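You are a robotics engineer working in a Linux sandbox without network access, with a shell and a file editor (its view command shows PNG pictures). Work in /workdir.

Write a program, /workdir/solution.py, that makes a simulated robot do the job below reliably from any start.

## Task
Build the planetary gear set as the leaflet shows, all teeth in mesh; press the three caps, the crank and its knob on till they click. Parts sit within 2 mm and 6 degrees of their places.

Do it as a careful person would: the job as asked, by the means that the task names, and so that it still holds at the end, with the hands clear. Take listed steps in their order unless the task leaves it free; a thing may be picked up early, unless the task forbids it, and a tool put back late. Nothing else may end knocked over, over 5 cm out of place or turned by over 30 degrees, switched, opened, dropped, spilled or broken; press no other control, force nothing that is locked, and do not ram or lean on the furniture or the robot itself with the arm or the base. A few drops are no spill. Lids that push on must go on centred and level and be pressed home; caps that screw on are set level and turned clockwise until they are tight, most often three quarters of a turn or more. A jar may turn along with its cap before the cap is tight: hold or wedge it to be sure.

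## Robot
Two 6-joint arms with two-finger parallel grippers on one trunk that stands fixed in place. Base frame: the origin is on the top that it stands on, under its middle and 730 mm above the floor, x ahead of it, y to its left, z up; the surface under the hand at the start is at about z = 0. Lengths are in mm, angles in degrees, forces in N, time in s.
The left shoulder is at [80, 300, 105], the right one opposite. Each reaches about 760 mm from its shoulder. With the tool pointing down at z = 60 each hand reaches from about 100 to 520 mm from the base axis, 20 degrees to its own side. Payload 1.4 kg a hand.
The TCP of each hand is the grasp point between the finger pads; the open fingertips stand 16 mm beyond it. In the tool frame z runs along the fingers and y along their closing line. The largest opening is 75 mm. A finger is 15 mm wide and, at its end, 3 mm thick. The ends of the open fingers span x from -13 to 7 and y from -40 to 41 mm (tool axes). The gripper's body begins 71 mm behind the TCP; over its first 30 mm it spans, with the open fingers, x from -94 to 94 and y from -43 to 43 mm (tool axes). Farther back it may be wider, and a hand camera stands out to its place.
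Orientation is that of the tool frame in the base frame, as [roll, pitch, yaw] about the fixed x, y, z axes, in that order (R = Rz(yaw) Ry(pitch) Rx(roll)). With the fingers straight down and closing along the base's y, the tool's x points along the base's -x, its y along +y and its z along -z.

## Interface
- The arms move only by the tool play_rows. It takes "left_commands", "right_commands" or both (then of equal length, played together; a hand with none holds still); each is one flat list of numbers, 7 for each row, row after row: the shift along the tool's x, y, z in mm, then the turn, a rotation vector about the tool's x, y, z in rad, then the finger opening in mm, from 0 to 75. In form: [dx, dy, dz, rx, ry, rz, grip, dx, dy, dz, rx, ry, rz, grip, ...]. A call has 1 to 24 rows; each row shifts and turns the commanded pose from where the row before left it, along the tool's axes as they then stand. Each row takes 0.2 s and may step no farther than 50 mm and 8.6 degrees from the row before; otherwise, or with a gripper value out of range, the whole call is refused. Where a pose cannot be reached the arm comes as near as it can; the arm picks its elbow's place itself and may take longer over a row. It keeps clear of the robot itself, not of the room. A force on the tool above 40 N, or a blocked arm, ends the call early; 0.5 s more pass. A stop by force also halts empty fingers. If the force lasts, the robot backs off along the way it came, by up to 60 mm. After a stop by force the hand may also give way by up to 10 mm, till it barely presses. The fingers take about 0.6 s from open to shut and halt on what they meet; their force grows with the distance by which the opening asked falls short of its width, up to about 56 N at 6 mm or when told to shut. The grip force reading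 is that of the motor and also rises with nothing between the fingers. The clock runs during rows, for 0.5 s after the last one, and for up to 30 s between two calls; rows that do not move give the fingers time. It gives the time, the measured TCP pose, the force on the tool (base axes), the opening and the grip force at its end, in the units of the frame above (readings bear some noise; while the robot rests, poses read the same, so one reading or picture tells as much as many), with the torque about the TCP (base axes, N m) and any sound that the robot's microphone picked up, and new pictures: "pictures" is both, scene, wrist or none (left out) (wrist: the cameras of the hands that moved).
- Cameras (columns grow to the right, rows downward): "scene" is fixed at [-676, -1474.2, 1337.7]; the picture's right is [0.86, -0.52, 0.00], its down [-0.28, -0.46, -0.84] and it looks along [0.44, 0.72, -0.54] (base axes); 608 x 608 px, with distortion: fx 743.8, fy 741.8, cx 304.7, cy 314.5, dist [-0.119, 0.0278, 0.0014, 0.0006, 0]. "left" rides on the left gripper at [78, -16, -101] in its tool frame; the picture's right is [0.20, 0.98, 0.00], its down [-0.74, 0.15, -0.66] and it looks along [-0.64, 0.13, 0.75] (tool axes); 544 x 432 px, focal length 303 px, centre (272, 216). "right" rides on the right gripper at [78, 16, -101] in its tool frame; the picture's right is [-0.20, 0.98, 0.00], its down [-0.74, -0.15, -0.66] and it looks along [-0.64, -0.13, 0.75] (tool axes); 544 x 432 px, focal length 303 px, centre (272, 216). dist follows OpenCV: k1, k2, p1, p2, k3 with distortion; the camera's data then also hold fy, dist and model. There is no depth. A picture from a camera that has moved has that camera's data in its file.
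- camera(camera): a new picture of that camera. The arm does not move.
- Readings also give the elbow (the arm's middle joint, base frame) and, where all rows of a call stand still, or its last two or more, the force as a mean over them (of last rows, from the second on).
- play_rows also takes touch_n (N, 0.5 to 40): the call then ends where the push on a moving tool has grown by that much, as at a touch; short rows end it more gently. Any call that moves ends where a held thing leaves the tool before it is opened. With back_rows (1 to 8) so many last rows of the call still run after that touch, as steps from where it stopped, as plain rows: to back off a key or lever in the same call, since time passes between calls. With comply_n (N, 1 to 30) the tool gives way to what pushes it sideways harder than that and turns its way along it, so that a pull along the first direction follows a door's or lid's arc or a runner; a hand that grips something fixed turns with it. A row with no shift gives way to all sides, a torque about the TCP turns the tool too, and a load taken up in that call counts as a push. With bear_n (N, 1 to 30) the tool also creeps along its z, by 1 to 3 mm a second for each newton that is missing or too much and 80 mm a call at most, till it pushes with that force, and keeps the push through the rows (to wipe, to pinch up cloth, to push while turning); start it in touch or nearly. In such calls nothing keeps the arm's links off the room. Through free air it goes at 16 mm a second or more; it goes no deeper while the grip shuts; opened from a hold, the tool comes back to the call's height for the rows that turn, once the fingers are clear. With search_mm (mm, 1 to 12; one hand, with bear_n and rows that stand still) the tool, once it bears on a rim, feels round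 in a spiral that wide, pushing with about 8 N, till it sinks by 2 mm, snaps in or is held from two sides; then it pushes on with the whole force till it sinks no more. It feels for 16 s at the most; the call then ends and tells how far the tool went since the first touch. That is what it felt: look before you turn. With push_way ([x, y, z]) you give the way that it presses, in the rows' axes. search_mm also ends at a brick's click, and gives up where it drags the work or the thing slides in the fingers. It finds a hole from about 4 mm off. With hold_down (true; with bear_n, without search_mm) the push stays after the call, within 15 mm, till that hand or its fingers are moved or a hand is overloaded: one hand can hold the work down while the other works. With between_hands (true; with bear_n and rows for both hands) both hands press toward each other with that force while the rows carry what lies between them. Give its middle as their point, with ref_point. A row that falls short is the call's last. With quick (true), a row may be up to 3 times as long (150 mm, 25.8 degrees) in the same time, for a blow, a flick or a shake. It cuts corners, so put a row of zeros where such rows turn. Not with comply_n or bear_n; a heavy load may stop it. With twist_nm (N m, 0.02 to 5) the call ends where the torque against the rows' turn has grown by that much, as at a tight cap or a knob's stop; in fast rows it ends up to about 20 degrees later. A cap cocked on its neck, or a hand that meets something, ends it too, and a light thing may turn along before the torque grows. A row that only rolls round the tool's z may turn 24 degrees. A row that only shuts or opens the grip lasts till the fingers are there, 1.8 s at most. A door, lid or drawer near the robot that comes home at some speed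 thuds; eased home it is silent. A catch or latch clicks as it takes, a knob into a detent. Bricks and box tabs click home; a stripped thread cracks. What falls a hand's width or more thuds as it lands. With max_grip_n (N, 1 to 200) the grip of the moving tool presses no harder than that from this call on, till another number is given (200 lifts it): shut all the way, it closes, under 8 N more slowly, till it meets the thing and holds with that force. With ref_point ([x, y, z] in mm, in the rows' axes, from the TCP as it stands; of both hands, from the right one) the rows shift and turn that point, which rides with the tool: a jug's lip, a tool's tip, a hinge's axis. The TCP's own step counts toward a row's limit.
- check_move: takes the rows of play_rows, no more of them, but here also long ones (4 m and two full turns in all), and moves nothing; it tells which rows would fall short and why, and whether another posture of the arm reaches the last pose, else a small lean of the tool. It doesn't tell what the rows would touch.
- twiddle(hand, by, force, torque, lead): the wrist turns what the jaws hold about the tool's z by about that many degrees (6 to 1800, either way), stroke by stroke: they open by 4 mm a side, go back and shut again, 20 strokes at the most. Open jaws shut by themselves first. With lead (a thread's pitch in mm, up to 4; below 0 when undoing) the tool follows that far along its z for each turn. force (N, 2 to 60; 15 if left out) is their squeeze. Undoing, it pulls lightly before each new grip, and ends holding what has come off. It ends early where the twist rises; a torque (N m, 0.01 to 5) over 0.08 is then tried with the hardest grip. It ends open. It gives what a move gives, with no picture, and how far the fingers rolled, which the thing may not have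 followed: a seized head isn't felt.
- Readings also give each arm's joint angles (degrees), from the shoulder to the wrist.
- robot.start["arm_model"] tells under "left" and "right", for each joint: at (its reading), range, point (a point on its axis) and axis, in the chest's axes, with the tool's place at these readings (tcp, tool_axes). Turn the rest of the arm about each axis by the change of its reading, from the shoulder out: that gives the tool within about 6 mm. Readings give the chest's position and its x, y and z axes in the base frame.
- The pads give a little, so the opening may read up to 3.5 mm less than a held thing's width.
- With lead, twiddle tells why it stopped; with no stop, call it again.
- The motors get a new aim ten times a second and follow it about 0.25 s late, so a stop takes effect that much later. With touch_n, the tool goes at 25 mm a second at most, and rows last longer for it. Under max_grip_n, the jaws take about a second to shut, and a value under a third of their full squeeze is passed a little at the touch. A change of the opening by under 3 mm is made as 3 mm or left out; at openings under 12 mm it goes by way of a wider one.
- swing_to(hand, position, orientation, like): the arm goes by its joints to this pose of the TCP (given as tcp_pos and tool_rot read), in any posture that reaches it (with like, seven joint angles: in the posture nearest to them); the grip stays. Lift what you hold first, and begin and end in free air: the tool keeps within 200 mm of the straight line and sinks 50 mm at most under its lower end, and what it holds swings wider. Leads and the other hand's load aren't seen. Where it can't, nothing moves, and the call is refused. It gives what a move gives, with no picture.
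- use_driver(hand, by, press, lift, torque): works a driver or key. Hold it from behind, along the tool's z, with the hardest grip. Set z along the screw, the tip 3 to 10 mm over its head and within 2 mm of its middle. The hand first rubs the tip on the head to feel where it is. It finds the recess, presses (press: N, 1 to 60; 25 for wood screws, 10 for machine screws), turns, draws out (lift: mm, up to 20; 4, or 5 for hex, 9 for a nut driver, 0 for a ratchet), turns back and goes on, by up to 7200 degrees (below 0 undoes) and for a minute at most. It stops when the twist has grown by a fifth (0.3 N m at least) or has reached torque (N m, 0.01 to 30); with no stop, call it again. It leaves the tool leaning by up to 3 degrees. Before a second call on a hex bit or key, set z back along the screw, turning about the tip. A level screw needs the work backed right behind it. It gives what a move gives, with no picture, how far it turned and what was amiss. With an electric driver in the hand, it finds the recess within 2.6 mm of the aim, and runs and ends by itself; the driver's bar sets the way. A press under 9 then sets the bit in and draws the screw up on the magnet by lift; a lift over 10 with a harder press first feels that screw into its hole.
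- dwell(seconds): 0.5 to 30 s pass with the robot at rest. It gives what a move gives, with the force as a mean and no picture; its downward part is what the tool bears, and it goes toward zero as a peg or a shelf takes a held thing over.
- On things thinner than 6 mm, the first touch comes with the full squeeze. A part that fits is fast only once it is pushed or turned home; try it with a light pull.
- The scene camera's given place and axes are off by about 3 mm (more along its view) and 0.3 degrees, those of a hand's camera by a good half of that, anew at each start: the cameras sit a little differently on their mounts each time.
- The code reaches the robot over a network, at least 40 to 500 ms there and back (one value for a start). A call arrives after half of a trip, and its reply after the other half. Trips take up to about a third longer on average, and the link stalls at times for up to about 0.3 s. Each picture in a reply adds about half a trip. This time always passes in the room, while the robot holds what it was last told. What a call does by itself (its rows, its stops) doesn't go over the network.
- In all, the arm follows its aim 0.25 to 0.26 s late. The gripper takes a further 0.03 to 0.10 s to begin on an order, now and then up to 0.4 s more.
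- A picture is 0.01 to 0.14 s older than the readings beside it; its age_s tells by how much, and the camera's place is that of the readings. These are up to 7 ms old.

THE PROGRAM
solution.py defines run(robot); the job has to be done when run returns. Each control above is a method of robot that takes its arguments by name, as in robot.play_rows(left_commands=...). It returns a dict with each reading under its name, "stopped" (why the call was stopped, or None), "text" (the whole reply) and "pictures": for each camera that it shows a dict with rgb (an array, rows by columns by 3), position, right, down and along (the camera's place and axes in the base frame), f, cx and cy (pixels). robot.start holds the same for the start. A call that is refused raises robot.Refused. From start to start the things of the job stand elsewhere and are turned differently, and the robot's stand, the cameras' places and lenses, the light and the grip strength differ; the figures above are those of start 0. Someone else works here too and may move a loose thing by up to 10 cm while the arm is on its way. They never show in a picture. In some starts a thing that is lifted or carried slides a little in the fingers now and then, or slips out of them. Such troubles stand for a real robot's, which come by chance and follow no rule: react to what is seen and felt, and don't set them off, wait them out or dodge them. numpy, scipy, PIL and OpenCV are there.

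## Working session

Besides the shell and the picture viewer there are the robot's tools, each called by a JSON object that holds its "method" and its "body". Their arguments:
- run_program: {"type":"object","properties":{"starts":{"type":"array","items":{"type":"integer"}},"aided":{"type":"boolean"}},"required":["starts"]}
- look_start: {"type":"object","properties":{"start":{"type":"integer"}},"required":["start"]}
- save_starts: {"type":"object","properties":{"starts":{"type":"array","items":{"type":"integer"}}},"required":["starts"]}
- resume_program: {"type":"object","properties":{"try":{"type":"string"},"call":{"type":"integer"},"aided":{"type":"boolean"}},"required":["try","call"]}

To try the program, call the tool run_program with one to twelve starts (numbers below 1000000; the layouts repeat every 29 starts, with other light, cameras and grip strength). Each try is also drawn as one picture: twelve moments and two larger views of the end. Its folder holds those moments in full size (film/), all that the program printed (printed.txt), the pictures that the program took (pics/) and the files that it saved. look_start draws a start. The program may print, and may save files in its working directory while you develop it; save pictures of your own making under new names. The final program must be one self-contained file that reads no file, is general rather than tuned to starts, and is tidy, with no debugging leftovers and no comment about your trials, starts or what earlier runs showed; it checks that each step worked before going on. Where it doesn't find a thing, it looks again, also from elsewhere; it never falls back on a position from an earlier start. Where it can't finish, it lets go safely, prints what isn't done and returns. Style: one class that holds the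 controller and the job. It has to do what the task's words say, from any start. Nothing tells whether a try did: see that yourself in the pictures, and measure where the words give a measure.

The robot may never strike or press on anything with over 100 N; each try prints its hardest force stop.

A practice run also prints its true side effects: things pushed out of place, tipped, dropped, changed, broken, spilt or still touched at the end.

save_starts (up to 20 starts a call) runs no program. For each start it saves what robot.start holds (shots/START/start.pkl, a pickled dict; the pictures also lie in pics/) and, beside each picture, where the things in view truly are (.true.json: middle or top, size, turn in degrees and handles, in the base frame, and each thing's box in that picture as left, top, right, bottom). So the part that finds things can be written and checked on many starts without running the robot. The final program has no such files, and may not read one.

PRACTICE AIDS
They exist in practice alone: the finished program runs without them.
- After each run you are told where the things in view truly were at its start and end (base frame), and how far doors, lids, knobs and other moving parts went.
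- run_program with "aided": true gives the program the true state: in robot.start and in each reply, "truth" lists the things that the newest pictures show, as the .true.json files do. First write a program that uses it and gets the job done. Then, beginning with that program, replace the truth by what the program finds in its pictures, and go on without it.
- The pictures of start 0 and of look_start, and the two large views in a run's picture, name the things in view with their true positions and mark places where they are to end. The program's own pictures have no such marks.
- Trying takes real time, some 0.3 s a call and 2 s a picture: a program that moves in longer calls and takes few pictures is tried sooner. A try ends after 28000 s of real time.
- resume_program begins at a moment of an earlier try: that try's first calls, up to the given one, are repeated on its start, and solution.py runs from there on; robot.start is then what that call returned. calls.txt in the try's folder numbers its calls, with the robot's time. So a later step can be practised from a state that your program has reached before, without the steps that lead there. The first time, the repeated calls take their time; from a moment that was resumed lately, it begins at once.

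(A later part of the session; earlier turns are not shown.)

```bash
cd /workdir && cat src/f_see.py
```

```text
    def sight(self, view, mark, seen, information):
        """Keeps a sighting of a mark, something that lies flat on the table, to calibrate the arms by."""
        lever = np.eye(6)
        lever[:3, 3:] = np.radians(np.cross(np.eye(3), seen[:3, 3] - view.tool[:3, 3] - [0, 0, 150])).T
        noise = lever @ np.diag([0.35, 0.35, 0.25, 0.1, 0.1, 0.12]) ** 2 @ lever.T
        self.sightings.append(Record(
            arm=view.arm, joints=view.joints, bending=bending(view.arm.side, view.joints), mark=mark,
            relative=inverse(view.pose) @ seen, information=blurred(information, noise)))

    def sight_mat(self, view):
        fit = match_grid(view, heading(self.mat.pose))
        if fit:
            self.sight(view, self.mat, fit.pose, fit.information)
        return fit

    def sight_part(self, view, part, fit):
        seen = nudged(fit.pose, np.linalg.solve(fit.information + np.diag(np.repeat([15.0, 8], 3) ** -2), fit.pull))
        part.mark = part.mark or Record(pose=at_rest(part.kind, fit.pose))
        sight = np.r_[unit(seen[:3, 3] - view.pose[:3, 3]), 0, 0, 0]
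        noise = np.diag([0, 0, 0, 0.4, 0.4, 0.2 if part.kind.period > 30 else 100]) ** 2 + 2 * np.outer(sight, sight)
        self.sight(view, part.mark, nearest_copy(part.kind, seen, part.mark.pose, twins=True),
                   blurred(fit.information, noise))

    def calibrate(self, softnesses=(400, 40, 12)):
        """Solves for the arms' errors and the marks' places that explain all sightings best."""
        marks = {id(sighting.mark): sighting.mark for sighting in self.sightings}
        count = len(ERROR_SPREAD)
        columns = {key: 2 * count + 3 * index + np.arange(3) for index, key in enumerate(marks)}
        for softness in softnesses:
            stiffness = np.r_[np.tile(ERROR_SPREAD ** -2.0, 2), np.full(3 * len(marks), 1e-3)]
            normal = np.diag(stiffness)
            right = -stiffness * np.r_[self.arms[0].errors, self.arms[1].errors, np.zeros(3 * len(marks))]
            for sighting in self.sightings:
                arm = sighting.arm
                places, axes, tool = chain(arm.side, sighting.joints + sighting.bending @ arm.errors[:10])
                seen = tool @ arm.mount @ sighting.relative
                places, axes = np.vstack([places, np.zeros((2, 3))]), np.vstack([axes, np.eye(2, 3)])
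                twists = np.c_[np.radians(np.cross(axes, seen[:3, 3] - places)), axes].T
                slopes = np.c_[twists[:, :6] @ sighting.bending, np.eye(6, 3), twists[:, 6:], -np.eye(6)[:, [0, 1, 5]]]
                miss = offset(sighting.mark.pose, arm.stand @ seen)
                weight = sighting.information / (1 + miss @ sighting.information @ miss / softness)
                index = np.r_[count * (arm is self.arms[1]) + np.arange(count), columns[id(sighting.mark)]]
                normal[np.ix_(index, index)] += slopes.T @ weight @ slopes
                right[index] += slopes.T @ weight @ miss
            step = np.linalg.solve(normal, right)
            for arm, change in zip(self.arms, step[:2 * count].reshape(2, -1)):
                arm.errors = arm.errors + change
                arm.stand = nudged(np.eye(4), np.r_[arm.errors[10:], 0])
            for key, mark in marks.items():
                x, y, yaw = step[columns[key]]
                mark.pose = nudged(mark.pose, np.array([x, y, 0, 0, 0, yaw]))

    @staticmethod
    def likeliest_twin(view, part, place, hidden):
        """Adds what this view tells of a part's detail; gives the turn that all views so far ask for."""
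        if len(part.kind.twins) == 1:
            return np.eye(4)
        part.evidence = part.evidence + twin_evidence(view, part.kind, place, hidden)
        best = int(np.argmax(part.evidence))
        part.evidence = np.roll(part.evidence, -best)
        return part.kind.twins[best]

    # ------------------------------------------------------------ surveying

    def survey(self):
        """Looks over the table with both hands and lists what lies there; doubtful finds get a closer look."""
        views, earlier = self.look_around(), [part for part in self.loose if not self.is_held(part)]
        self.loose, doubtful = [arm.held for arm in self.arms if arm.held], []
        wanted = [BASE] * (not self.fitted) + STEPS[len(self.fitted):]

        def lacking(kind):
            return sum(other is kind for other in wanted) - sum(part.kind is kind for part in self.loose)

        for kind in (BASE, RING, CARRIER, SUN, CRANK, PLANET, CAP, KNOB):
            if lacking(kind):
                found = self.gather(views, kind)
                for part in found:
                    if any(math.dist(middle_of(part), middle_of(other)) < 20 for other in self.refuted):
                        part.score = min(part.score, 0.9)
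                found.sort(key=lambda part: -part.score)
                sure = [part for part in found if part.score > 1 or kind is BASE][:lacking(kind)]
                doubtful += [part for part in earlier if part.kind is kind] + found[len(sure):len(sure) + 4]
                self.loose += sure
        for view in views:
            self.aim(view)
        for part in self.loose + doubtful:
            if part.mark:
                part.pose = nearest_copy(part.kind, part.mark.pose, part.pose, twins=True)
        if self.fitted:
            for view in sorted(views, key=lambda view: -shows(view, BASE, self.base.pose)):
                if self.follow_set(view, FAIR) or self.search_set(view):
                    break
        else:
            self.base = next((part for part in self.loose if part.kind is BASE), self.base)
            self.drop_record(self.base)
        self.map_room(views)
        for part in doubtful:
            if self.base and part.kind is not BASE and lacking(part.kind) and self.is_clear(part.kind, part.pose):
                self.confirm(part)

    def look_around(self):
        """Views of the whole table, each time from slightly other places."""
        views, aside = [], wrap(-7.0 * self.surveys, 16)
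        for arm in self.arms:
            for distance, bearing, yaw, opening in OUTLOOKS:
                arm.grip = arm.grip if arm.held else opening
                self.travel(arm, self.outlook(arm, distance, bearing + aside, yaw - 1.5 * aside))
                views.append(self.look(arm))
            if not self.surveys:
                self.calibrate_mount(arm, views[-len(OUTLOOKS):])
            arm.parked = True
        self.surveys += 1
        for view in sorted(views, key=lambda view: -likeness(view, "mat").mean()):
            self.aim(view)
            if self.sight_mat(view):
                self.calibrate()
        return views

    def is_held(self, part):
        return any(part is arm.held for arm in self.arms)

    def drop_record(self, part):
        self.loose = [other for other in self.loose if other is not part]

    def is_clear(self, kind, place, but=None):
        """Whether a part found at this pose is not one that is known already."""
        middle = apply(place, kind.middle)[:2]
        known = [part for part in self.loose if part is not but and not self.is_held(part)]
        return (math.dist(middle, self.base.pose[:2, 3]) > 60
                and all(math.dist(middle, middle_of(part)[:2]) > 13 for part in known))

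    def confirm(self, part):
        """Has a closer look at a doubtful find, and lists it if it is a part."""
        with suppress(Setback):
            view = self.inspect(self.oversee(self.arms, part))
            fits = [fit for fit in detect(view, part.kind, FAIR) + [self.follow_part(view, part)]
                    if fit and fit.score > 0.66 and math.dist(fit.pose[:3, 3], at_rest(part.kind, fit.pose)[:3, 3]) < 3.5
                    and self.is_clear(part.kind, fit.pose)]
            if fits:
                fit = max(fits, key=lambda fit: fit.score)
                part.pose, part.mark, part.evidence = at_rest(part.kind, fit.pose), None, 0 * part.evidence
                self.fix_part(view, part, fit.pose)
                self.loose.append(part)

    def gather(self, views, kind):
        """The finds of a kind in these views, the likeliest first; each find betters the calibration."""
        parts, gate = [], 70 if kind.period >= 10 and kind is not PLANET else 22
        for view in views:
            self.aim(view)
            known = len(self.sightings)
            for fit in detect(view, kind, ROUGH):
                found = Record(kind=kind, pose=at_rest(kind, fit.pose), mark=None, score=0.0,
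                               evidence=np.zeros(len(kind.twins)))
                if self.fitted and math.dist(middle_of(found)[:2], self.base.pose[:2, 3]) < 65:
                    continue
                alike = [part for part in parts if abs(part.pose[2, 2] ** 2 - found.pose[2, 2] ** 2) < 0.5]
                part = min(alike, key=lambda part: math.dist(middle_of(part), middle_of(found)), default=None)
                if part is None or math.dist(middle_of(part), middle_of(found)) > gate:
                    part = found
                    parts.append(part)
                grounded = on_table(view, kind, fit.pose)
                part.score += fit.score ** 2 * (0.15 + grounded)
                seen = nearest_copy(kind, fit.pose, part.pose, twins=True)
                part.pose = part.pose @ self.likeliest_twin(view, part, seen, view.hidden)
                if grounded > 0.6 and fit.score > 0.55 and tilt(fit.pose) < 30:
                    self.sight_part(view, part, fit)
            view.maps = {name: view.maps[name] for name in ("backdrop", "mat", "wood") if name in view.maps}
            if len(self.sightings) > known:
                self.calibrate()
                for part in parts:
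                    if part.mark:
                        part.pose = nearest_copy(kind, part.mark.pose, part.pose, twins=True)
        parts.sort(key=lambda part: -part.score)
        return [part for rank, part in enumerate(parts)
                if all(math.dist(middle_of(part), middle_of(better)) > 13 for better in parts[:rank])]

    def map_room(self, views):
        """Maps how far each point is from what is not the job's: the leaflets behind the mat, and all else.

        Wherever no view shows mat or wood, something may stand that rises as steeply as a leaflet.
        """
        cells = np.moveaxis(np.indices(GRID_SIZE[:2] + (1,)), 0, -1)[:, :, 0] * CELL + GRID_START
        mat, wood = np.zeros((2,) + GRID_SIZE[:2])
        for view in views:
            spots = project(view, cells)
            shown = (sample(view.hidden, spots, 1.0) < 0.1) & (apply(inverse(view.pose), cells)[..., 2] > 50)
            for seen, colour in ((mat, "mat"), (wood, "wood")):
                np.maximum(seen, shown * sample(cv2.blur(likeness(view, colour), (5, 5)), spots), out=seen)
        labels = ndimage.label(ndimage.binary_opening(mat > 0.6, iterations=2))[0]
        green = labels == np.argmax(np.bincount(labels.ravel())[1:], axis=0) + 1 if labels.any() else labels == 0
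        x = cells[..., 0]
        far = np.percentile((x * green).max(axis=0)[green.any(axis=0)], 60)
        own = distances(cells, self.posts() * [1, 1, 1, 1, 0] + [0, 0, 0, 0, 100]) < 16
        free = ndimage.binary_opening((mat + wood > 0.6) | own | (x < 170), iterations=2, border_value=1)
        heights = np.maximum(np.minimum(2.1 * CELL * ndimage.distance_transform_edt(~free), 135),
                             np.minimum(2.1 * (x - far), 280) * ~free)
        self.room = CELL * ndimage.distance_transform_edt(np.arange(1, GRID_SIZE[2] + 1) * CELL > heights[..., None])

    # ------------------------------------------------------------ close looks

    def inspect(self, arm):
        """Takes a picture and brings up to date the load, the calibration, the set and the loose parts in it."""
        view = self.look(arm)
        if arm.held:
            x, y, z = (inverse(self.base.pose) @ view.tool @ arm.in_hand)[:3, 3]
            if z > self.top() + 9 or math.hypot(x, y) > 70:
                self.follow_load(view)
        self.sight_mat(view)
        parts = [part for part in self.loose if part is not arm.held and shows(view, part.kind, part.pose) > 0.3
                 and math.dist(middle_of(part), view.pose[:3, 3]) < 330]
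        fits = [(part, self.follow_part(view, part)) for part in parts]
        if shows(view, BASE, self.base.pose) > 0.2:
            fits.append((self.base, self.follow_set(view, FAIR)))
        fits = [(part, fit) for part, fit in fits if fit]
        for part, fit in fits:
            if part.mark and math.dist(part.mark.pose[:2, 3], fit.pose[:2, 3]) > 12:
                part.mark = None
            if tilt(fit.pose) < 30:
                self.sight_part(view, part, fit)
        before = view.pose
        self.calibrate((40, 12))
        self.aim(view)
        view.seen = []
        for part, fit in fits:
            place = view.pose @ inverse(before) @ fit.pose
            part.pose = at_rest(part.kind, place)
            if self.follow_set(view, FINE) if part is self.base else self.fix_part(view, part, place):
                view.seen.append(part)
        return view

    def follow_part(self, view, part):
        """The fit of a loose part near where it was last seen."""
        turns = (0, 1 / 3, -1 / 3) if 0 < part.kind.period <= 30 else (0,)
        return best_match(view, part.kind, [part.pose @ spin(2, part.kind.period * share) for share in turns], FAIR)

    def fix_part(self, view, part, place):
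        """Takes a loose part's pose from a close fit that starts at this place."""
        fit = match(view, [member(part.kind, view.hidden)], place, FINE, (2.5, 2, 2), expected=part.pose)
        if fit:
            part.pose = at_rest(part.kind, fit.pose @ self.likeliest_twin(view, part, fit.pose, view.hidden))
        return fit

    def members(self, view, place):
        """The base and the parts on it, each with the mask of what may hide it."""
        group, hidden = [], view.hidden
        for part in self.fitted[::-1]:
            play = (0.8 if part.kind is KNOB else 0.4 if part.kind is RING else 0.2, 3.0 if part.kind.period else 0.01)
            group.insert(0, member(part.kind, hidden, part.seat, play, part.home[:2, 3]))
            hidden = np.maximum(hidden, grown(cover(view, part.kind.shape, place @ part.seat), 3))
        return [member(BASE, hidden)] + group

    def match_set(self, view, start, slack):
        """The fit of the base with all that is on it, if it convinces."""
        group = self.members(view, start)
        fit = match(view, group, start, slack, (2.5, 2, 2) if slack is FINE else (12, 8, 5, 3, 2, 2))
        if fit and fit.count > 60 and fit.share > 0.5 and group[0].share > 0.45:
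            fit.group = group
            return fit
        return None

    def follow_set(self, view, slack):
        """Takes the pose of the base, and how its parts are turned, from this view."""
        if slack is FAIR and self.on_base(CRANK):
            self.follow_crank(view)
        fit = self.match_set(view, self.base.pose, slack)
        if not fit:
            return None
        for part, one in zip(self.fitted, fit.group[1:]):
            if part.kind is KNOB:
                part.seat = part.home = self.seats(KNOB)[0]
            elif one.count > 20 and one.share > 0.55 and (slack is FINE or part.kind is CRANK):
                part.seat = one.seat @ self.likeliest_twin(view, part, fit.pose @ one.seat, one.hidden)
        self.base.pose = fit.pose if slack is FINE else at_rest(BASE, fit.pose)
        if slack is FINE and len(self.fitted) < 2:
            self.base.pose = fit.pose @ self.likeliest_twin(view, self.base, fit.pose, view.hidden)
        return fit

    def follow_crank(self, view):
        """Notices if the crank has swung far round."""
        place, angles = self.base.pose @ self.on_base(CRANK)[0], wrap(np.arange(0, 360, 4))
        colour = likeness(view, CRANK.colour) * (view.hidden < 0.5)
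        amounts = [np.sum(colour * cover(view, CRANK.shape, place @ spin(2, angle))) for angle in angles]
        best = int(np.argmax(amounts))
        if amounts[best] > 1.2 * amounts[0] and filled(view, CRANK, place @ spin(2, angles[best])) > 0.6:
            self.turn_train(angles[best])

    def turn_train(self, angle):
        """Notes that the crank has turned by this angle, and the gears with it."""
        for part in self.fitted:
            part.seat = part.seat @ spin(2, angle * GEARING.get(part.kind.name, 0))
            if part.kind is KNOB:
                part.seat = part.home = self.seats(KNOB)[0]

    def search_set(self, view):
        """Looks for the set all over this view, in case it has been moved."""
        starts = [pose(found.pose[:3, 3] * [1, 1, 0]) @ spin(2, heading(self.base.pose) + angle)
                  for found in detect(view, RING if self.fitted else BASE, ROUGH) for angle in range(-50, 61, 10)]
        starts += [shift(*aside) @ self.base.pose for aside in circle(9, 6)]
        fits = [fit for fit in (self.match_set(view, start, FAIR) for start in starts) if fit]
        if fits:
            best = max(fits, key=lambda fit: fit.count - abs(wrap(heading(fit.pose) - heading(self.base.pose))) / 3)
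            self.base.pose, self.base.mark = at_rest(BASE, best.pose), None
            self.base.evidence = 0 * self.base.evidence
        return bool(fits)

    def follow_load(self, view):
        """Measures how the held part sits in the fingers; it may have slid down or up, or swung, in them."""
        arm, kind = view.arm, view.arm.held.kind
        pads, seat = view.tool @ shift(z=10), shift(z=-10) @ arm.gripped
        last = view.tool @ arm.in_hand @ inverse(seat)
        level = unit(np.cross(pads[:3, 1], [0, 0, 1]))

        def attempt(start, slack, axes):
            return match(view, [member(kind, view.hand, seat)], start, slack, axes=axes, expected=pads)

        fit = attempt(last, (1.0, 0.4, 0.4, 0.7, 1.5, 2.5), pads[:3, :3])
        if not fit or fit.share < 0.55 or math.dist(fit.pose[:3, 3], pads[:3, 3]) > 1.8:
            upright = np.c_[level, pads[:3, 1], np.cross(level, pads[:3, 1])]
            fits = [attempt(shift(z=drop) @ last @ spin(1, swing), (0.6, 0.4, 3, 1, 6, 4), upright)
                    for drop in (0, -3, -6, 3) for swing in (0, 12, -12)]
            slid = max((other for other in fits if other), key=lambda other: other.count, default=None)
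            better = slid and slid.share > 0.55 and (not fit or slid.count > 1.25 * fit.count + 2 or fit.share > 0.55)
            if better and spills(view, kind, slid.pose @ seat, pads @ seat) > 0.04:
                fit, arm.gripped = slid, inverse(view.tool) @ slid.pose @ seat
        if fit and fit.count >= 6 and fit.share > 0.4:
            twin = self.likeliest_twin(view, arm.held, fit.pose @ seat, view.hand)
            arm.in_hand, arm.gripped = inverse(view.tool) @ fit.pose @ seat @ twin, arm.gripped @ twin
            self.aim(view)
        return fit
```

```bash
cd /workdir && cat src/g_do.py; cat ed.py; cat sm.sh
```

```text
    # ------------------------------------------------------------ planning

    def on_base(self, kind):
        return [part.seat for part in self.fitted if part.kind is kind]

    def seats(self, kind):
        """Where the next part of this kind may sit, in the base's axes.

        The crank goes on so that it stands over a cap, which backs it while the knob is pressed on.
        """
        pins = [pin for pin in PINS if all(math.dist(pin, seat[:2, 3]) > 10 for seat in self.on_base(kind))]
        if kind is PLANET:
            return [shift(*pin, PLATE) @ spin(2, 15 + 3 * wrap(heading(self.on_base(RING)[0]), 10)) for pin in pins]
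        if kind is SUN:
            phases = [np.exp(12j * math.radians(15 - heading(seat))) for seat in self.on_base(PLANET)]
            return [shift(z=PLATE) @ spin(2, np.angle(sum(phases), deg=True) / 12)]
        if kind is CAP:
            return [shift(*pin, 29.7) for pin in pins]
        if kind is CRANK:
            ways = heading(self.on_base(SUN)[0]) + np.arange(0, 360, 90)
            return [shift(z=42) @ spin(2, min(ways, key=lambda way: abs(wrap(way, 120))))]
        if kind is KNOB:
            return [self.on_base(CRANK)[0] @ shift(CRANK_REACH, 0, 9)]
        return [shift(z=PLATE if kind is RING else 20.5)]

    def top(self):
        """The height of all that stands on the base."""
        return max([36.0] + [apply(part.seat, part.kind.shape.points)[:, 2].max() for part in self.fitted])

    def hover(self, seat):
        """How high over its seat a part is clear of the set."""
        return self.top() + 15 - seat[2, 3]

    def table_effort(self, arm, part, tools):
        width = part.kind.width
        return self.effort(arm, tools, (width, width + GAPE), LIFT, self.posts(part))

    def seat_effort(self, arm, part, seat, tools):
        """The cost of fitting a part with these tool poses; a flat line of sight tells little of its place."""
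        kind, tools = part.kind, shift(z=part.kind.release) @ tools
        flatness = -tools[..., 2, :3] @ unit(arm.mount[:3, 3])
        return (self.effort(arm, tools, (kind.width, kind.width + SLACKEN), self.hover(seat) - kind.release,
                            self.posts(part)) + (np.maximum(flatness + 0.7, 0) / 0.17) ** 2)

    def free_rests(self, part):
        """Poses on free spots of the table where a part could be put down, as an array of spots by turns."""
        kind = part.kind
        spots = np.array([(x, y, 40) for x in range(200, 441, 40) for y in range(-240, 361, 60)], float)
        radius = np.linalg.norm((kind.shape.points - kind.middle)[:, :2], axis=1).max()
        room = np.minimum(distances(spots * [1, 1, 0], self.posts(part)),
                          self.room[tuple(((spots - GRID_START) / CELL).astype(int).T)]) - radius
        spots = spots[np.argsort(-np.minimum(room, 60) + np.hypot(*(spots[:, :2] - [300, 0]).T) / 20)[:14]]
        rest = kind.rests[0] if tilt(part.pose) > 135 else at_rest(kind, part.pose)
        turned = [spin(2, yaw) @ shift(*-apply(rest, kind.middle)[:2]) @ rest
                  for yaw in range(0, 360 if tilt(rest) > 45 else max(kind.period, 1), 30)]
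        return np.array([shift(x, y) @ np.array(turned) for x, y, _ in spots])

    def plan(self, kind):
        """Chooses the part, the arm and the grip; and a place to put it down, if no one grip will do."""
        parts = [part for part in self.loose if part.kind is kind]
        if not parts or not self.base:
            raise Lost(f"the {kind.name if self.base else 'base'} is not to be seen")
        takes = np.array([[self.table_effort(arm, part, part.pose @ kind.grips) for arm in self.arms]
                          for part in parts])
        gives = np.array([np.min([self.seat_effort(arm, parts[0], seat, self.base.pose @ seat @ kind.grips)
                                  for seat in self.seats(kind)], axis=(0, 1)) for arm in self.arms])
        gives[:, kind.widths != kind.width] = np.inf
        onward, rests = gives, None
        if (takes + gives[:, None]).min() > takes.min() + gives.min() + RELAY_COST or takes.min() == np.inf:
            part = parts[np.argmin(takes.min(axis=(1, 2, 3)))]
            rests = self.free_rests(part)
            stops = np.array([np.concatenate([self.table_effort(arm, part, spot[:, None, None] @ kind.grips)
                                              for spot in rests]).min(axis=1) for arm in self.arms])
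            for _ in range(2):
                relays = stops + RELAY_COST + (stops + onward[:, None]).min(axis=(0, 2))[:, None]
                onward = np.minimum(gives, relays.min(axis=1))
        total = takes + onward[:, None]
        which, hand, copy, variant = np.unravel_index(np.argmin(total), total.shape)
        if total.min() == np.inf:
            self.refuted += parts
            raise Lost(f"no hand can take the {kind.name} to its place")
        direct = gives[hand, variant] <= onward[hand, variant]
        rest = None if direct else rests.reshape(-1, 4, 4)[np.argmin(relays[hand, :, variant])]
        return parts[which], self.arms[hand], kind.grips[copy, variant], kind.widths[variant], rest

    # ------------------------------------------------------------ picking and putting down

    def find(self, arm, part):
        """Looks for a loose part under the hand; tells how far it lies from where it was expected."""
        kind, expected = part.kind, part.pose
        view = self.inspect(arm)
        seen = any(part is other for other in view.seen)
        there = seen or filled(view, kind, part.pose) > 0.5
        fits = detect(view, kind, FAIR) if not there or len(kind.rests) > 1 else []
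        places = [at_rest(kind, fit.pose) for fit in fits if fit.score > 0.6 and self.is_clear(kind, fit.pose, part)]
        place = min(places, key=lambda place: math.dist(place[:3, 3], expected[:3, 3]), default=None)
        if place is not None and (not there or abs(place[2, 2] ** 2 - expected[2, 2] ** 2) > 0.5):
            part.pose, part.mark, seen = nearest_copy(kind, place, expected, twins=True), None, False
            part.evidence = 0 * part.evidence
        elif not there:
            self.drop_record(part)
            self.refuted.append(part)
            raise Lost(f"the {kind.name} is no longer there")
        if not seen:
            self.fix_part(view, part, part.pose)
        if not kind.period:
            part.pose = nearest_copy(kind, part.pose, expected)
        return np.linalg.norm(offset(part.pose, expected) * [1, 1, 1, 0.6, 0.6, 0.6])

    def pick(self, arm, part, grip, width):
        """Takes a loose part; tells False if it lies otherwise than planned, so that a new plan is due."""
        kind = part.kind
        arm.grip = kind.width + GAPE
        self.travel(arm, self.joints_to_read(arm, shift(z=LIFT) @ part.pose @ grip))
        for height in (LIFT, 14, 0):
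            if height < LIFT:
                self.descend(arm, shift(z=height) @ part.pose @ grip)
            try:
                moved = self.find(arm, part)
            except Lost:
                self.rise(arm, LIFT - height)
                raise
            if moved > (20, 8, 4)[(LIFT, 14, 0).index(height)]:
                self.rise(arm, LIFT - height)
                return False
        self.settle(arm, part.pose @ grip, 0.7)
        self.set_grip(arm, 0)
        if not -4.5 < arm.opening - width < 2:
            self.set_grip(arm, kind.width + GAPE)
            self.rise(arm, LIFT)
            raise Setback(f"the fingers did not close on the {kind.name}")
        step = offset(inverse(self.tool(arm)) @ part.pose @ grip, np.eye(4)) * [1, 0, 1, 0, 1, 0]
        arm.held, arm.in_hand, part.mark = part, nudged(np.eye(4), step) @ inverse(grip), None
        arm.gripped, arm.width, arm.misses = arm.in_hand, width, 0
        self.rise(arm, LIFT)
        self.check_hold(arm)
        self.inspect(arm)
        return True

    def descend(self, arm, tool):
        """Goes down to a true pose, with a care for anything in the way."""
        self.settle(arm, shift(z=self.tool(arm)[2, 3] - tool[2, 3]) @ tool, 1.2)
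        while self.tool(arm)[2, 3] - tool[2, 3] > 18:
            self.settle(arm, shift(z=self.tool(arm)[2, 3] - tool[2, 3] - 14) @ tool, 2)
        self.settle(arm, tool, 0.8)

    def check_hold(self, arm):
        part = arm.held
        if part and arm.opening < arm.width - 4.6:
            arm.held = None
            self.drop_record(part)
            raise Lost(f"the {part.kind.name} slipped out of the fingers")

    def let_go(self, arm):
        part, arm.held = arm.held, None
        part.pose = self.tool(arm) @ arm.in_hand
        self.set_grip(arm, part.kind.width + SLACKEN)

    def withdraw(self, arm):
        """Lifts the fingers clear of the set."""
        lowest = apply(self.tool(arm), finger_balls(0, arm.opening)[:, :3])[:, 2].min()
        self.rise(arm, max(self.top() + 10 - lowest, 5))

    def put_down(self, arm, rests):
        """Puts the held part on the table, in the easiest of these poses."""
        part = arm.held
        tools = np.concatenate([copies(part.kind, rest) for rest in rests]) @ inverse(arm.in_hand)
        tools = np.array([shift(z=drop) @ tools for drop in (0, 3, 7, 12)])
        costs = self.table_effort(arm, part, tools) + [[0], [15], [30], [45]]
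        if costs.min() == np.inf:
            raise Setback(f"the {part.kind.name} cannot be put down there")
        tool = tools[np.unravel_index(np.argmin(costs), costs.shape)]
        self.travel(arm, self.joints_to_read(arm, shift(z=LIFT) @ tool))
        self.inspect(arm)
        self.descend(arm, shift(z=3) @ tool)
        self.glide(arm, shift(z=-0.5) @ tool)
        self.let_go(arm)
        self.rise(arm, LIFT)
        part.pose = at_rest(part.kind, part.pose)

    # ------------------------------------------------------------ fitting

    def choose_seat(self, arm):
        """The seat, in the base's axes, that the held part gets to most easily."""
        part = arm.held
        options = [(cost, copy) for seat in self.seats(part.kind) for cost, copy in zip(
            self.seat_effort(arm, part, seat, self.base.pose @ copies(part.kind, seat) @ inverse(arm.in_hand)),
            copies(part.kind, seat))]
        cost, seat = min(options, key=lambda option: option[0])
        if cost == np.inf or arm.width != part.kind.width:
            raise Awkward(f"the {part.kind.name} cannot be fitted as it is held")
        return seat

    def over(self, arm, seat, height):
        """The tool pose that holds the load so high over its seat."""
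        return shift(z=height) @ self.base.pose @ seat @ inverse(arm.in_hand)

    def view_set(self, arm):
        """A view of the set from where the hand is; if it doesn't show there, looks for it from above."""
        view = self.inspect(arm)
        if any(part is self.base for part in view.seen):
            return view
        if not self.search_set(view):
            blind = (arm, self.tool(arm))
            view = self.inspect(self.oversee([arm], self.base))
            if any(part is self.base for part in view.seen):
                self.shunned.append(blind)
                raise Setback("the set was out of view")
            if not self.search_set(view):
                self.shunned.append((arm, self.tool(arm)))
                raise Lost("the set is not to be seen")
        raise Setback("the set has been moved")

    def line_up(self, arm):
        """Brings the held part just over the place where it starts to fit; gives its seat."""
        kind = arm.held.kind
        for _ in range(4):
            seat = self.choose_seat(arm)
            self.travel(arm, self.joints_to_read(arm, self.over(arm, seat, self.hover(seat))))
            self.view_set(arm)
            easiest = self.choose_seat(arm)
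            seat = easiest if self.astray(arm, seat) > 15 else self.nearest_seat(kind, seat)
            if self.astray(arm, seat) < 15:
                break
        else:
            raise Setback(f"the {kind.name} does not come over its place")
        self.descend(arm, self.over(arm, seat, kind.entry + 3.5))
        for tolerance in (1.2, 1.6, 2.5, 4):
            self.view_set(arm)
            seat = self.nearest_seat(kind, seat)
            astray = self.astray(arm, seat)
            self.settle(arm, self.over(arm, seat, kind.entry + 2.5), 0.35)
            if astray < tolerance:
                self.check_hold(arm)
                return seat
        raise Setback(f"the {kind.name} does not line up")

    def nearest_seat(self, kind, seat):
        options = np.concatenate([copies(kind, other) for other in self.seats(kind)])
        return min(options, key=lambda option: np.linalg.norm(offset(option, seat)))

    def astray(self, arm, seat):
        step = offset(self.tool(arm) @ arm.in_hand, self.base.pose @ seat)
        return np.linalg.norm(step * [1, 1, 0, 0.4, 0.4, 0.4])

    def height_over(self, arm, seat):
        return (self.tool(arm) @ arm.in_hand - self.base.pose @ seat)[2, 3]

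    def sink(self, arm, seat):
        """Lowers the held part toward its seat till it is down or stops; tells how high it still is.

        The aim runs 6 mm ahead of the soft arm at most, which pushes with some 4 N.
        """
        end, height = arm.held.kind.release, np.inf
        while end + 1 < self.height_over(arm, seat) < height - 1.2:
            height = self.height_over(arm, seat)
            self.glide(arm, self.over(arm, seat, max(end - 2, height - 6)), 2.5, SIDEWAYS)
        return self.height_over(arm, seat)

    def lower(self, arm, seat):
        """Works the held part onto its seat; tells if it went on.

        Where it lands beside its pin, it is lifted and set down a little aside; where teeth meet, it is turned.
        """
        kind = arm.held.kind
        sight = spin(2, heading(inverse(self.base.pose) @ self.tool(arm)))[:2, :2]
        for count, aside in enumerate(PECKS @ sight.T):
            spot = shift(*aside) @ seat
            if count:
                self.glide(arm, self.over(arm, spot, kind.entry + 2.5), 2.5)
                self.settle(arm, self.over(arm, spot, kind.entry + 2.5))
            height = self.sink(arm, spot)
            for angle in () if kind.clicks else (4, 8, 12, 15):
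                if kind.release + 1.5 < height < kind.entry - 3 or kind is RING and height > 1.8 and not count:
                    self.wiggle(arm, self.base.pose @ spot @ shift(z=height), angle / 3 if kind is RING else angle)
                    height = self.sink(arm, spot)
            if height < (3.8 if kind.clicks else kind.entry - 2.5):
                break
        self.play(arm, [nudged(arm.read, offset(arm.aim, arm.read) / 4)])
        return height < (3.8 if kind.clicks else min(kind.release + 3, kind.entry - 2.5))

    def wiggle(self, arm, axis, angle):
        """Turns the tool to and fro about a part's axis, and stirs it a little."""
        centre = pose((arm.read @ inverse(self.tool(arm)) @ axis)[:3, 3])
        self.play(arm, [centre @ shift(*circle(1.5 * math.sin(math.pi * k / 18) ** 0.5, 1, start=40 * k)[0])
                        @ spin(2, angle * math.sin(math.pi * k / 9)) @ inverse(centre) @ arm.aim
                        for k in range(1, 18)] + [arm.aim])

    def fit_in(self, arm):
        """Puts the held part on its seat, presses it home if it clicks, and lets go."""
        part, kind = arm.held, arm.held.kind
        seat, clicks = self.line_up(arm), self.clicks
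        self.base.mark = None
        if not self.lower(arm, seat):
            self.shunned.append((arm, self.tool(arm)))
            self.rise(arm, self.hover(seat) - self.height_over(arm, seat))
            arm.misses += 1
            raise (Setback if arm.misses < 2 else Awkward)(f"the {kind.name} did not go on")
        for force in (20, 28):
            if kind.clicks and self.clicks == clicks:
                self.press(arm, force)
        for _ in range(3):
            if kind is PLANET and self.height_over(arm, seat) < kind.release - 0.7:  # or the fingers jam in the ring
                self.glide(arm, shift(z=kind.release + 0.5 - self.height_over(arm, seat)) @ self.tool(arm), 2.5)
        self.let_go(arm)
        self.drop_record(part)
        part.seat = part.home = seat
        part.clicked, part.sure, part.presses = self.clicks > clicks, False, 0
        self.fitted.append(part)
        self.withdraw(arm)

    # ------------------------------------------------------------ checking and mending

    def watch_set(self):
        """A close view of the set from above, by the hand that is there or can get there."""
        for arm in self.arms:
            tool = self.tool(arm)
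            if math.dist(tool[:2, 3], self.base.pose[:2, 3]) < 75 and tool[2, 2] < -0.75:
                return self.view_set(arm)
        return self.view_set(self.oversee(self.arms, self.base))

    def rise_over_seat(self, view, part):
        """How far the highest side of a part's foot stands over its seat; None if it is not there at all."""
        seat = self.base.pose @ part.seat
        fits = [match(view, [member(part.kind, view.hidden)], shift(z=height) @ seat, (0.3, 0.3, 6, 1.5, 1.5, 8),
                      expected=seat) for height in np.arange(0, part.kind.entry + 3, 4)]
        fit = max((fit for fit in fits if fit), key=lambda fit: fit.count, default=None)
        if not fit or fit.share < 0.45:
            return None
        radius = np.abs(part.kind.shape.points[:, 1]).max()
        return (fit.pose - seat)[2, 3] + radius * math.sin(math.radians(tilt(inverse(seat) @ fit.pose)))

    def check_seat(self, part):
        """Looks how the newest part sits, and presses on it if it is not home."""
        kind, view = part.kind, self.watch_set()
        height = self.rise_over_seat(view, part)
        if height is None:
            view = self.view_set(self.oversee(self.arms, self.base))
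            height = self.rise_over_seat(view, part)
        if height is None and filled(view, kind, self.base.pose @ part.seat) < (0.15 if part.clicked else 0.4):
            self.fitted.pop()
            raise Lost(f"the {kind.name} is not in its place")
        height = np.clip(0 if height is None else height, 0, kind.entry + 3)
        if part.clicked or height < 1.6 and (not kind.clicks or part.presses >= 3):
            part.sure = True
        else:
            self.press_on(part, height)

    def reach_for(self, part, opening, tools, height, angle=0.0):
        """Brings a hand to a height over the easiest of these poses on a fitted part; gives the arm and that pose.

        The pose must still be within reach when the part has gone round the set's axis by the angle.
        """
        posts, lift = self.posts(part), self.hover(part.seat) - 5
        costs = np.array([sum(self.effort(arm, self.base.pose @ spin(2, way) @ part.seat @ tools, (opening, opening),
                                          lift, posts) for way in (0, angle)) + 6 * arm.parked for arm in self.arms])
        if costs.min() == np.inf:
            raise Setback(f"no hand can get at the {part.kind.name}")
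        hand, *index = np.unravel_index(np.argmin(costs), costs.shape)
        arm, tool = self.arms[hand], tools[tuple(index)]
        arm.grip = opening
        self.travel(arm, self.joints_to_read(arm, self.on_part(part, tool, lift)))
        self.view_set(arm)
        self.descend(arm, self.on_part(part, tool, height + 2))
        self.view_set(arm)
        self.settle(arm, self.on_part(part, tool, height))
        self.base.mark = None
        return arm, tool

    def on_part(self, part, tool, lift=0.0):
        return shift(z=lift) @ self.base.pose @ part.seat @ tool

    def press_on(self, part, height):
        """Presses on top of a part with the empty fingers."""
        part.presses += 1
        arm, tool = self.reach_for(part, *part.kind.thumbs, height + 3)
        clicks = self.clicks
        self.glide(arm, self.on_part(part, tool, height - 4), 2.5)
        if part.kind.clicks:
            self.press(arm, 28 if part.presses == 1 else 35)
        else:
            self.glide(arm, self.on_part(part, tool, -3), 2.5)
            self.wiggle(arm, self.base.pose @ part.seat, 8)
        part.clicked |= self.clicks > clicks
        self.withdraw(arm)

    def crank_error(self):
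        """The turn that takes the crank to where the leaflet has it: a quarter turn before a pin."""
        return -wrap(heading(self.on_base(CRANK)[0]) + 90, 120)

    def turn_crank(self):
        """Turns the crank by its knob to where the leaflet has it; that also proves the mesh."""
        knob = self.fitted[-1]
        arm, _ = self.reach_for(knob, KNOB.width + 10, grips(24, [(0, 0, 14)], (0,), range(-20, 41, 10), 11), 0,
                                self.crank_error())
        self.set_grip(arm, 0)
        try:
            for _ in range(3):
                angle, start = self.crank_error(), inverse(self.base.pose) @ self.tool(arm)
                if abs(angle) < 1.5:
                    break
                for share in np.linspace(0, 1, math.ceil(abs(angle) / 10) + 1)[1:]:
                    self.glide(arm, self.base.pose @ spin(2, share * angle) @ start, 2, SIDEWAYS)
                x, y, _ = apply(inverse(self.base.pose) @ self.tool(arm) @ inverse(start), knob.seat[:3, 3])
                self.turn_train(wrap(math.degrees(math.atan2(y, x)) - heading(knob.seat)))
                self.inspect(arm)
        finally:
            self.set_grip(arm, KNOB.width + 10)
            self.withdraw(arm)

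    # ------------------------------------------------------------ the whole job

    def next_step(self):
        """Does what comes next for the part whose turn it is."""
        if self.fitted and not self.fitted[-1].sure:
            self.check_seat(self.fitted[-1])
        elif len(self.fitted) == len(STEPS):
            self.watch_set()
            self.trued = abs(self.crank_error()) < 3
            if not self.trued:
                self.turn_crank()
        elif not any(arm.held for arm in self.arms):
            part, arm, grip, width, rest = self.plan(STEPS[len(self.fitted)])
            if self.pick(arm, part, grip, width) and rest is not None:
                self.put_down(arm, [rest])
        else:
            arm = next(arm for arm in self.arms if arm.held)
            try:
                self.fit_in(arm)
            except Awkward:
                self.put_down(arm, self.free_rests(arm.held).reshape(-1, 4, 4))
                raise

    def done(self):
        return sum(part.sure for part in self.fitted)

    def build(self):
        """Works through the steps; gives up after many tries in a row that bring no part home."""
        tries, lost = 0, not self.surveys
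        while not self.trued and tries < PATIENCE:
            done = self.done()
            try:
                if lost:
                    self.survey()
                lost = False
                self.next_step()
            except Setback as setback:
                print(f"Setback: {setback}.")
                lost = lost or isinstance(setback, Lost)
            tries = 0 if self.done() > done else tries + 1

    def finish(self):
        """Puts down what is still held, takes the hands away and tells how far the job got."""
        for arm in self.arms:
            with suppress(Setback):
                if arm.held:
                    self.put_down(arm, self.free_rests(arm.held).reshape(-1, 4, 4))
            if arm.held:
                self.let_go(arm)
            with suppress(Setback):
                self.park(arm)
        missing = [part.kind.name for part in self.fitted if not part.sure or part.kind.clicks and not part.clicked]
        missing += [kind.name for kind in STEPS[len(self.fitted):]]
        missing += [] if missing or self.trued else ["turning the crank to its place"]
        print(f"Not done: {', '.join(missing)}." if missing else "The gear set is built.")


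def run(robot):
    builder = GearBuilder(robot)
    try:
        builder.build()
    finally:
        builder.finish()
def sub(f,a,b,n=1):
    f='/workdir/'+f; s=open(f).read(); assert a in s,(f,a); open(f,'w').write(s.replace(a,b) if n==0 else s.replace(a,b,n))
def between(f,a,b,new):
    f='/workdir/'+f; s=open(f).read(); i=s.index(a); j=s.index(b,i) if b else len(s); open(f,'w').write(s[:i]+new+s[j:])
A,B,C,D,E,F,G=['src/'+n+'.py' for n in('a_geo','b_parts','c_vis','d_arm','e_job','f_see','g_do')]
# sm.sh RUN.START [from] [to] [all]
d=$(ls -d /workdir/runs/$(printf %03d ${1%.*})_start${1#*.}); awk -v a=${2:-0} -v b=${3:-99999} '{n=substr($1,2)+0} n>=a && n<=b' $d/dev.txt | { if [ -n "$4" ]; then grep -E "$4"; else grep -v -E "\]   (load|set|find|mat) |\]     [a-z]"; fi; } | sed 's/stopped in row.*/STOP/; s/planet //; s/ gear//; s/ t0.0)/)/g; s/,0.0 h/ h/; s/ rest None//; s/ cpu.*//' | cut -c1-${W:-170}
```

```bash
cd /workdir && for r in 30.58 31.61 33.75; do echo == $r; W=200 sh sm.sh $r 0 200 "slipped|pick|plan|left the tool|Setback|travel|rise" | head -14; done; ls runs | tail -30 | tr '\n' ' '; cat wrap.py | head -120
```

```text
== 30.58
[54 74]     carrier (244.4,330.9 h18.3) 2.97 
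[54 74]     (323.1,-91.8 h10.7) 5.27 
[54 74]     (399.2,249.0 h19.2) 4.99 
[54 74]     (459.4,277.4 h19.1) 3.88 
[75 111]       [] 24 z 63.3 F [0.0, -0.5, -0.6] o 0.0 STOP
[75] >> Setback: the left arm did not get there (STOP
[77] >> Setback: the ring slipped out of the fingers.
== 31.61
[54 94]     carrier (420.3,-66.7 h96.2) 7.51 
[54 94]     (329.1,-43.1 h11.7) 7.34 
[54 94]     (331.8,-113.4 h22.5) 5.72 
[54 94]     (394.4,-198.9 h11.1) 4.84 
[75 158]       [] 15 z 67.8 F [-1.4, 0.4, -0.6] o 0.0 STOP
[75] >> Setback: the ring slipped out of the fingers.
[129 255]     carrier (420.1,-66.8 h96.1) 7.13 
[129 255]     (329.3,-43.2 h11.7) 7.12 
[129 255]     (331.9,-113.5 h22.4) 5.7 
[129 255]     (394.7,-199.2 h11.1) 4.63 
== 33.75
[54 93]     carrier (254.6,209.9 h4.4) 2.84 
[54 93]     (335.7,-113.4 h13.2) 6.54 
[54 93]     (286.8,-180.3 h16.0) 4.76 
[54 93]     (565.5,-213.6 h14.9) 2.5 
[78 146]       [] 24 z 65.4 F [1.1, -0.6, 1.2] o 0.0 STOP
[78] >> Setback: the ring slipped out of the fingers.
[132 242]     carrier (254.6,210.2 h4.3) 2.94 
[132 242]     (336.0,-113.4 h13.2) 6.32 
[132 242]     (287.0,-180.3 h15.9) 5.58 
[132 242]     (565.4,-212.4 h14.6) 1.6 
[178 341] PLAN (336.0,-113.4 h13.2) left (337,-112,19 yaw58 pitch-10) 
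030_start58 030_start59 030_start60 030_start61 030_start62 030_start63 030_start64 030_start65 030_start66 031_start53 031_start58 031_start59 031_start60 031_start61 031_start65 032_start62 032_start64 032_start66 032_start67 032_start68 032_start69 032_start70 033_start71 033_start72 033_start73 033_start74 033_start75 033_start76 033_start77 033_start78 

# ======== dev wrapper ========
import re,pickle,time,traceback,sys,os
np.set_printoptions(precision=2,suppress=True,linewidth=200)
G=GearBuilder
class Proxy:
    def __init__(s,r): s.r=r; s.start=r.start; s.Refused=r.Refused; s.log=[{k:v for k,v in r.start.items() if k!='pictures'}]; s.n=0; s.t=0; s.verbose=1
    def __getattr__(s,name):
        def f(**k):
            rep=getattr(s.r,name)(**k); s.n+=1; s.t=rep.get('clock',s.t)
            s.log.append(dict({a:b for a,b in rep.items() if a!='pictures'},_name=name,_args=k,_cam={a:b for p in rep.get('pictures',{}).values() for a,b in p.items() if a!='rgb'}))
            if name=='play_rows':
                h='left' if 'left_commands' in k else 'right'
                extra=[l for l in rep['text'].split('\n') if ':' not in l or not l.startswith(('left','right','chest','clock'))]
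                extra=[l for l in extra if l.strip() and not l.startswith('stops so far')]
                if 'bear_n' in k or extra or rep['stopped']:
                    say('     ',[a for a in k if 'comm' not in a],len(k[h+'_commands'])//7,'z',rep[h+'_tcp_pos'][2],'F',rep[h+'_wrist_force'],'o',rep[h+'_opening'],rep['stopped'] or '',' | '.join(extra)[:330])
            return rep
        return f
P=None; OUT=None
def say(*a): print(f'[{P.n} {P.t:.0f}]',*a,file=OUT,flush=True)
def fp(m): return f'({m[0,3]:.1f},{m[1,3]:.1f},{m[2,3]:.1f} h{heading(m):.1f} t{tilt(m):.1f})'
def ft(m): return f'({m[0,3]:.0f},{m[1,3]:.0f},{m[2,3]:.0f} yaw{heading(m@DOWN):.0f} pitch{math.degrees(math.asin(-m[2,0])):.0f})'
def hook(name,before=None,after=None):
    f=getattr(G,name)
    def g(self,*a,**k):
        if before: before(self,*a,**k)
        r=f(self,*a,**k)
        if after: after(self,r,*a,**k)
        return r
    setattr(G,name,g)
def a_survey(s,r):
    say('SURVEY',s.surveys,'sightings',len(s.sightings),'cpu',round(time.process_time()))
    for p in [s.base]*(s.base is not None)+s.loose: say('   ',p.kind.name,fp(p.pose),round(p.score,2),p.evidence if len(p.kind.twins)>1 else '')
    for a in s.arms: say('   ',a.name,a.errors,a.mount[:3,3])
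hook('survey',after=a_survey)
hook('sight_mat',after=lambda s,r,v: s.surveys and s.base and say('  mat',r and np.r_[r.pose[2,3],turn_vector(r.pose@inverse(s.mat.pose))]))
hook('plan',after=lambda s,r,k: say('PLAN',k.name,fp(r[0].pose),r[1].name,ft(r[0].pose@r[2]),'PIN'*int(r[3]!=k.width),'rest',None if r[4] is None else fp(r[4]),'cpu',round(time.process_time())))
hook('find',after=lambda s,r,a,p: say('  find',fp(p.pose),'moved %.1f'%r,p.evidence if len(p.kind.twins)>1 else ''))
def b_load(s,v): s._ih=v.arm.in_hand; s._gr=v.arm.gripped
hook('follow_load',b_load,lambda s,r,v: say('  load',offset(v.arm.in_hand@inverse(s._ih)@shift(z=10),shift(z=10)),r and f'{r.share:.2f}/{r.count}','SLID' if np.abs(v.arm.gripped-s._gr).max()>1e-6 else '',v.arm.held.evidence if len(v.arm.held.kind.twins)>1 else ''))
hook('follow_set',after=lambda s,r,v,sl: (sl is FINE or not r) and s.base and math.dist(v.tool[:2,3],s.base.pose[:2,3])<90 and say('  set',fp(s.base.pose),r and ' '.join(f'{o.share:.2f}/{o.count}' for o in r.group),[round(heading(p.seat),1) for p in s.fitted if p.kind.period],s.base.evidence if len(s.fitted)<2 else ''))
hook('line_up',after=lambda s,r,a: say('  lined',fp(r),ft(s.tool(a)),offset(s.tool(a)@a.in_hand,s.base.pose@r)))
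hook('sink',after=lambda s,r,a,seat: say('  lowered %.1f'%r,offset(s.tool(a)@a.in_hand,s.base.pose@seat)))
hook('rise_over_seat',after=lambda s,r,v,p: say('SEAT',p.kind.name,r and round(r,1),p.clicked))
hook('press',lambda s,a,f: setattr(s,'_z',(a.read,s.clicks)),lambda s,r,a,f: say('  press',f,'F',P.log[-3].get(a.name+'_mean force'),'peak',(np.array(P.log[-3][a.name+'_tcp_pos'])-s._z[0][:3,3]).round(1),'after',offset(a.read,s._z[0]).round(1),'SNAP'*(s.clicks>s._z[1])))
hook('wiggle',lambda s,a,ax,an: say('  wiggle',an))
hook('confirm',after=lambda s,r,p: say('CONFIRM',p.kind.name,fp(p.pose),round(p.score,2),any(p is q for q in s.loose)))
hook('oversee',after=lambda s,r,a,p: say('OVERSEE',r.name,ft(s.tool(r))))
hook('turn_train',after=lambda s,r,a: say('  train %.1f -> error %.1f'%(a,s.crank_error())))
hook('press_on',lambda s,p,h: say('PRESS_ON',p.kind.name,h))
ROOMS={}
class PK(pickle.Pickler):
    def persistent_id(s,o):
        for i,k in enumerate(KINDS):
            if o is k: return i
        if o is P: return -1
        if isinstance(o,np.ndarray) and o.shape==GRID_SIZE:
            if id(o) not in ROOMS: ROOMS[id(o)]=(f'room{len(ROOMS)}.npy',o); np.save(ROOMS[id(o)][0],o.astype('f2'))
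            return ROOMS[id(o)][0]
def loadstate(f):
    class UP(pickle.Unpickler):
        def persistent_load(s,i): return np.load(os.path.dirname(f)+'/'+i).astype(float) if isinstance(i,str) else P if i<0 else KINDS[i]
    g=G.__new__(G); g.trued=False; g.refuted=[]; g.__dict__.update(UP(open(f,'rb')).load()); [a.__dict__.setdefault('whites',[]) for a in g.arms]; return g
def ckpt(s,tag):
    d=dict(s.__dict__); d['reply']={k:v for k,v in d['reply'].items() if k!='pictures'}
    if type(P.r).__name__!='Replay': PK(open(f'{tag}{P.n}.pkl','wb')).dump(d)
hook('next_step',lambda s:ckpt(s,'state')); hook('look',lambda s,a:ckpt(s,'look'))
RESUME=None
def real_run(robot):
    if RESUME:
        g=loadstate(RESUME); P.n=int(re.findall(r'\d+',RESUME)[-1]); P.log=P.log*(P.n+1)
    else: g=G(robot)
    main(g)
hook('turn_crank',lambda s: say('TURN %.1f'%s.crank_error()),lambda s,r: say('  turned %.1f'%s.crank_error()))
def main(g): g.build(); g.finish()
def run(robot):
    global P,OUT,print
    P=Proxy(robot); OUT=open('dev.txt','w'); import builtins
    def print(*a,**k):
        builtins.print(*a,**k)
        if 'file' not in k: builtins.print(f'[{P.n}] >>',*a,file=OUT,flush=True)
    try: real_run(P)
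    except Exception: print('CRASH',traceback.format_exc()[-90:]); builtins.print(traceback.format_exc(),file=OUT)
    finally:
        import resource; say('END cpu',round(time.process_time()),'rss',resource.getrusage(0).ru_maxrss//1024)
        if type(robot).__name__!='Replay': pickle.dump(P.log,open('log.pkl','wb'))
```

```bash
cd /workdir && W=190 sh sm.sh 33.75 690 900 | head -70; echo; W=190 sh sm.sh 31.65 700 800 | head -30
```

```text
[719 1200]   lined (0.0,0.0,42.0 h-112.8) (434,52,71 yaw67 pitch2) [ 0.32  0.14  9.9   0.05  0.02 -0.04]
[722 1204]   lowered 2.4 [ 0.28 -0.69  2.41 -0.52 -0.26 -0.01]
[726 1211]   press 20 F [-0.02, -0.19, 18.41] peak [-1.2  2.9 -7.7] after [ 0.2  0.6 -1.3  0.2  0.2  0.4] 
[727 1215]       [] 14 z 59.2 F [-0.8, -0.5, 24.8] o 18.7  heard: snap
[729 1218]   press 28 F [-1.2, -0.15, 24.97] peak [ -2.7   3.  -11. ] after [-0.8 -0.4 -2.3  0.8  0.2 -0.1] SNAP
[733 1222] SEAT crank 0.8 True
[733 1222] PLAN crank knob (201.0,-17.3,7.5 h140.6 t90.0) left (185,-4,16 yaw-39 pitch30) 
[760] >> Setback: something is in the way of the left hand.
[792 1320]   lined (-10.4,-36.0,51.0 h28.8) (423,10,82 yaw-137 pitch-59) [ 0.33 -0.58 11.61 -0.07  0.1   0.17]
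[794 1323]   lowered 7.4 [ 1.83  0.2   7.38  0.29 -0.49 -0.3 ]
[805 1336]   lowered 7.7 [ 0.76  0.11  7.71  0.13 -0.52 -0.18]
[812 1345]   lowered 7.8 [ 0.59 -0.93  7.82 -0.37 -0.43 -0.24]
[818 1354]   lowered 7.6 [-0.34 -0.95  7.61 -0.23 -0.45 -0.29]
[824 1361]   lowered 8.0 [ 1.   -1.21  7.97 -0.23 -0.45 -0.09]
[830 1369]   lowered 7.9 [ 0.52 -0.47  7.94 -0.2  -0.44 -0.13]
[834 1375]   lowered 8.4 [ 0.03 -1.69  8.4  -0.39 -0.17 -0.08]
[839 1381]   lowered 8.0 [ 0.5  -1.36  8.02 -0.56 -0.34 -0.02]
[847 1391]   lowered 7.7 [ 0.13 -0.39  7.7  -0.07 -0.19  0.09]
[853 1399]   lowered 8.1 [ 0.41 -0.52  8.08  0.06 -0.46 -0.09]
[858 1406]   lowered 8.3 [ 0.47 -1.19  8.34 -0.7  -0.34  0.02]
[860] >> Setback: the crank knob did not go on.
[884 1441]   lined (-13.1,-35.3,51.0 h9.1) (419,13,82 yaw-159 pitch-58) [-0.48  0.   10.68  0.27  0.15  0.06]
[887 1445]   lowered 0.1 [ 0.6  -0.2   0.08 -0.25 -0.17  0.04]
[891 1452]   press 20 F [0.76, -2.3, 18.71] peak [ -4.5  -3.8 -12.9] after [-2.  -2.4 -0.7  0.4  0.2 -0. ] 
[892 1456]       [] 14 z 73.6 F [0.4, -0.4, 0.7] o 13.7 STOP
[892 1456]   press 28 F None peak [ 1.1  0.4 -2.1] after [ 0.8  0.1  1.9  1.  -1.1  0.1] 
[898 1474] OVERSEE left (438,67,95 yaw75 pitch-10)
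[900 1475] SEAT crank knob 2.0 False
[900 1475] PRESS_ON crank knob 2.0208985900988643

[731 991]   train 8.0 -> error 21.8
[743] >> Setback: something is in the way of the left hand.
[773 1041]   lined (-17.1,-33.8,51.0 h-27.5) (469,185,81 yaw-115 pitch-58) [ 0.2   0.17 11.11  0.1  -0.03 -0.03]
[776 1045]   lowered 2.6 [ 0.53  0.73  2.64  0.15 -0.4   0.06]
[780 1051]   press 20 F [0.74, 1.28, 19.3] peak [-0.3 -2.2 -6.8] after [ 1.9 -2.4  0.4 -0.2  0.2 -0.1] 
[782 1056]       [] 6 z 68.4 F [1.6, -3.4, 4.4] o 13.7  heard: snap
[783 1057]   press 28 F [0.13, 0.14, 28.39] peak [-3.3  0.7 -9.4] after [-0.1  2.6 -2.1  0.9  0.9 -0.3] SNAP
[788 1072] OVERSEE left (439,226,98 yaw90 pitch-10)
[790 1074] SEAT crank knob -1.4 True
[792 1076] TURN 27.1
```

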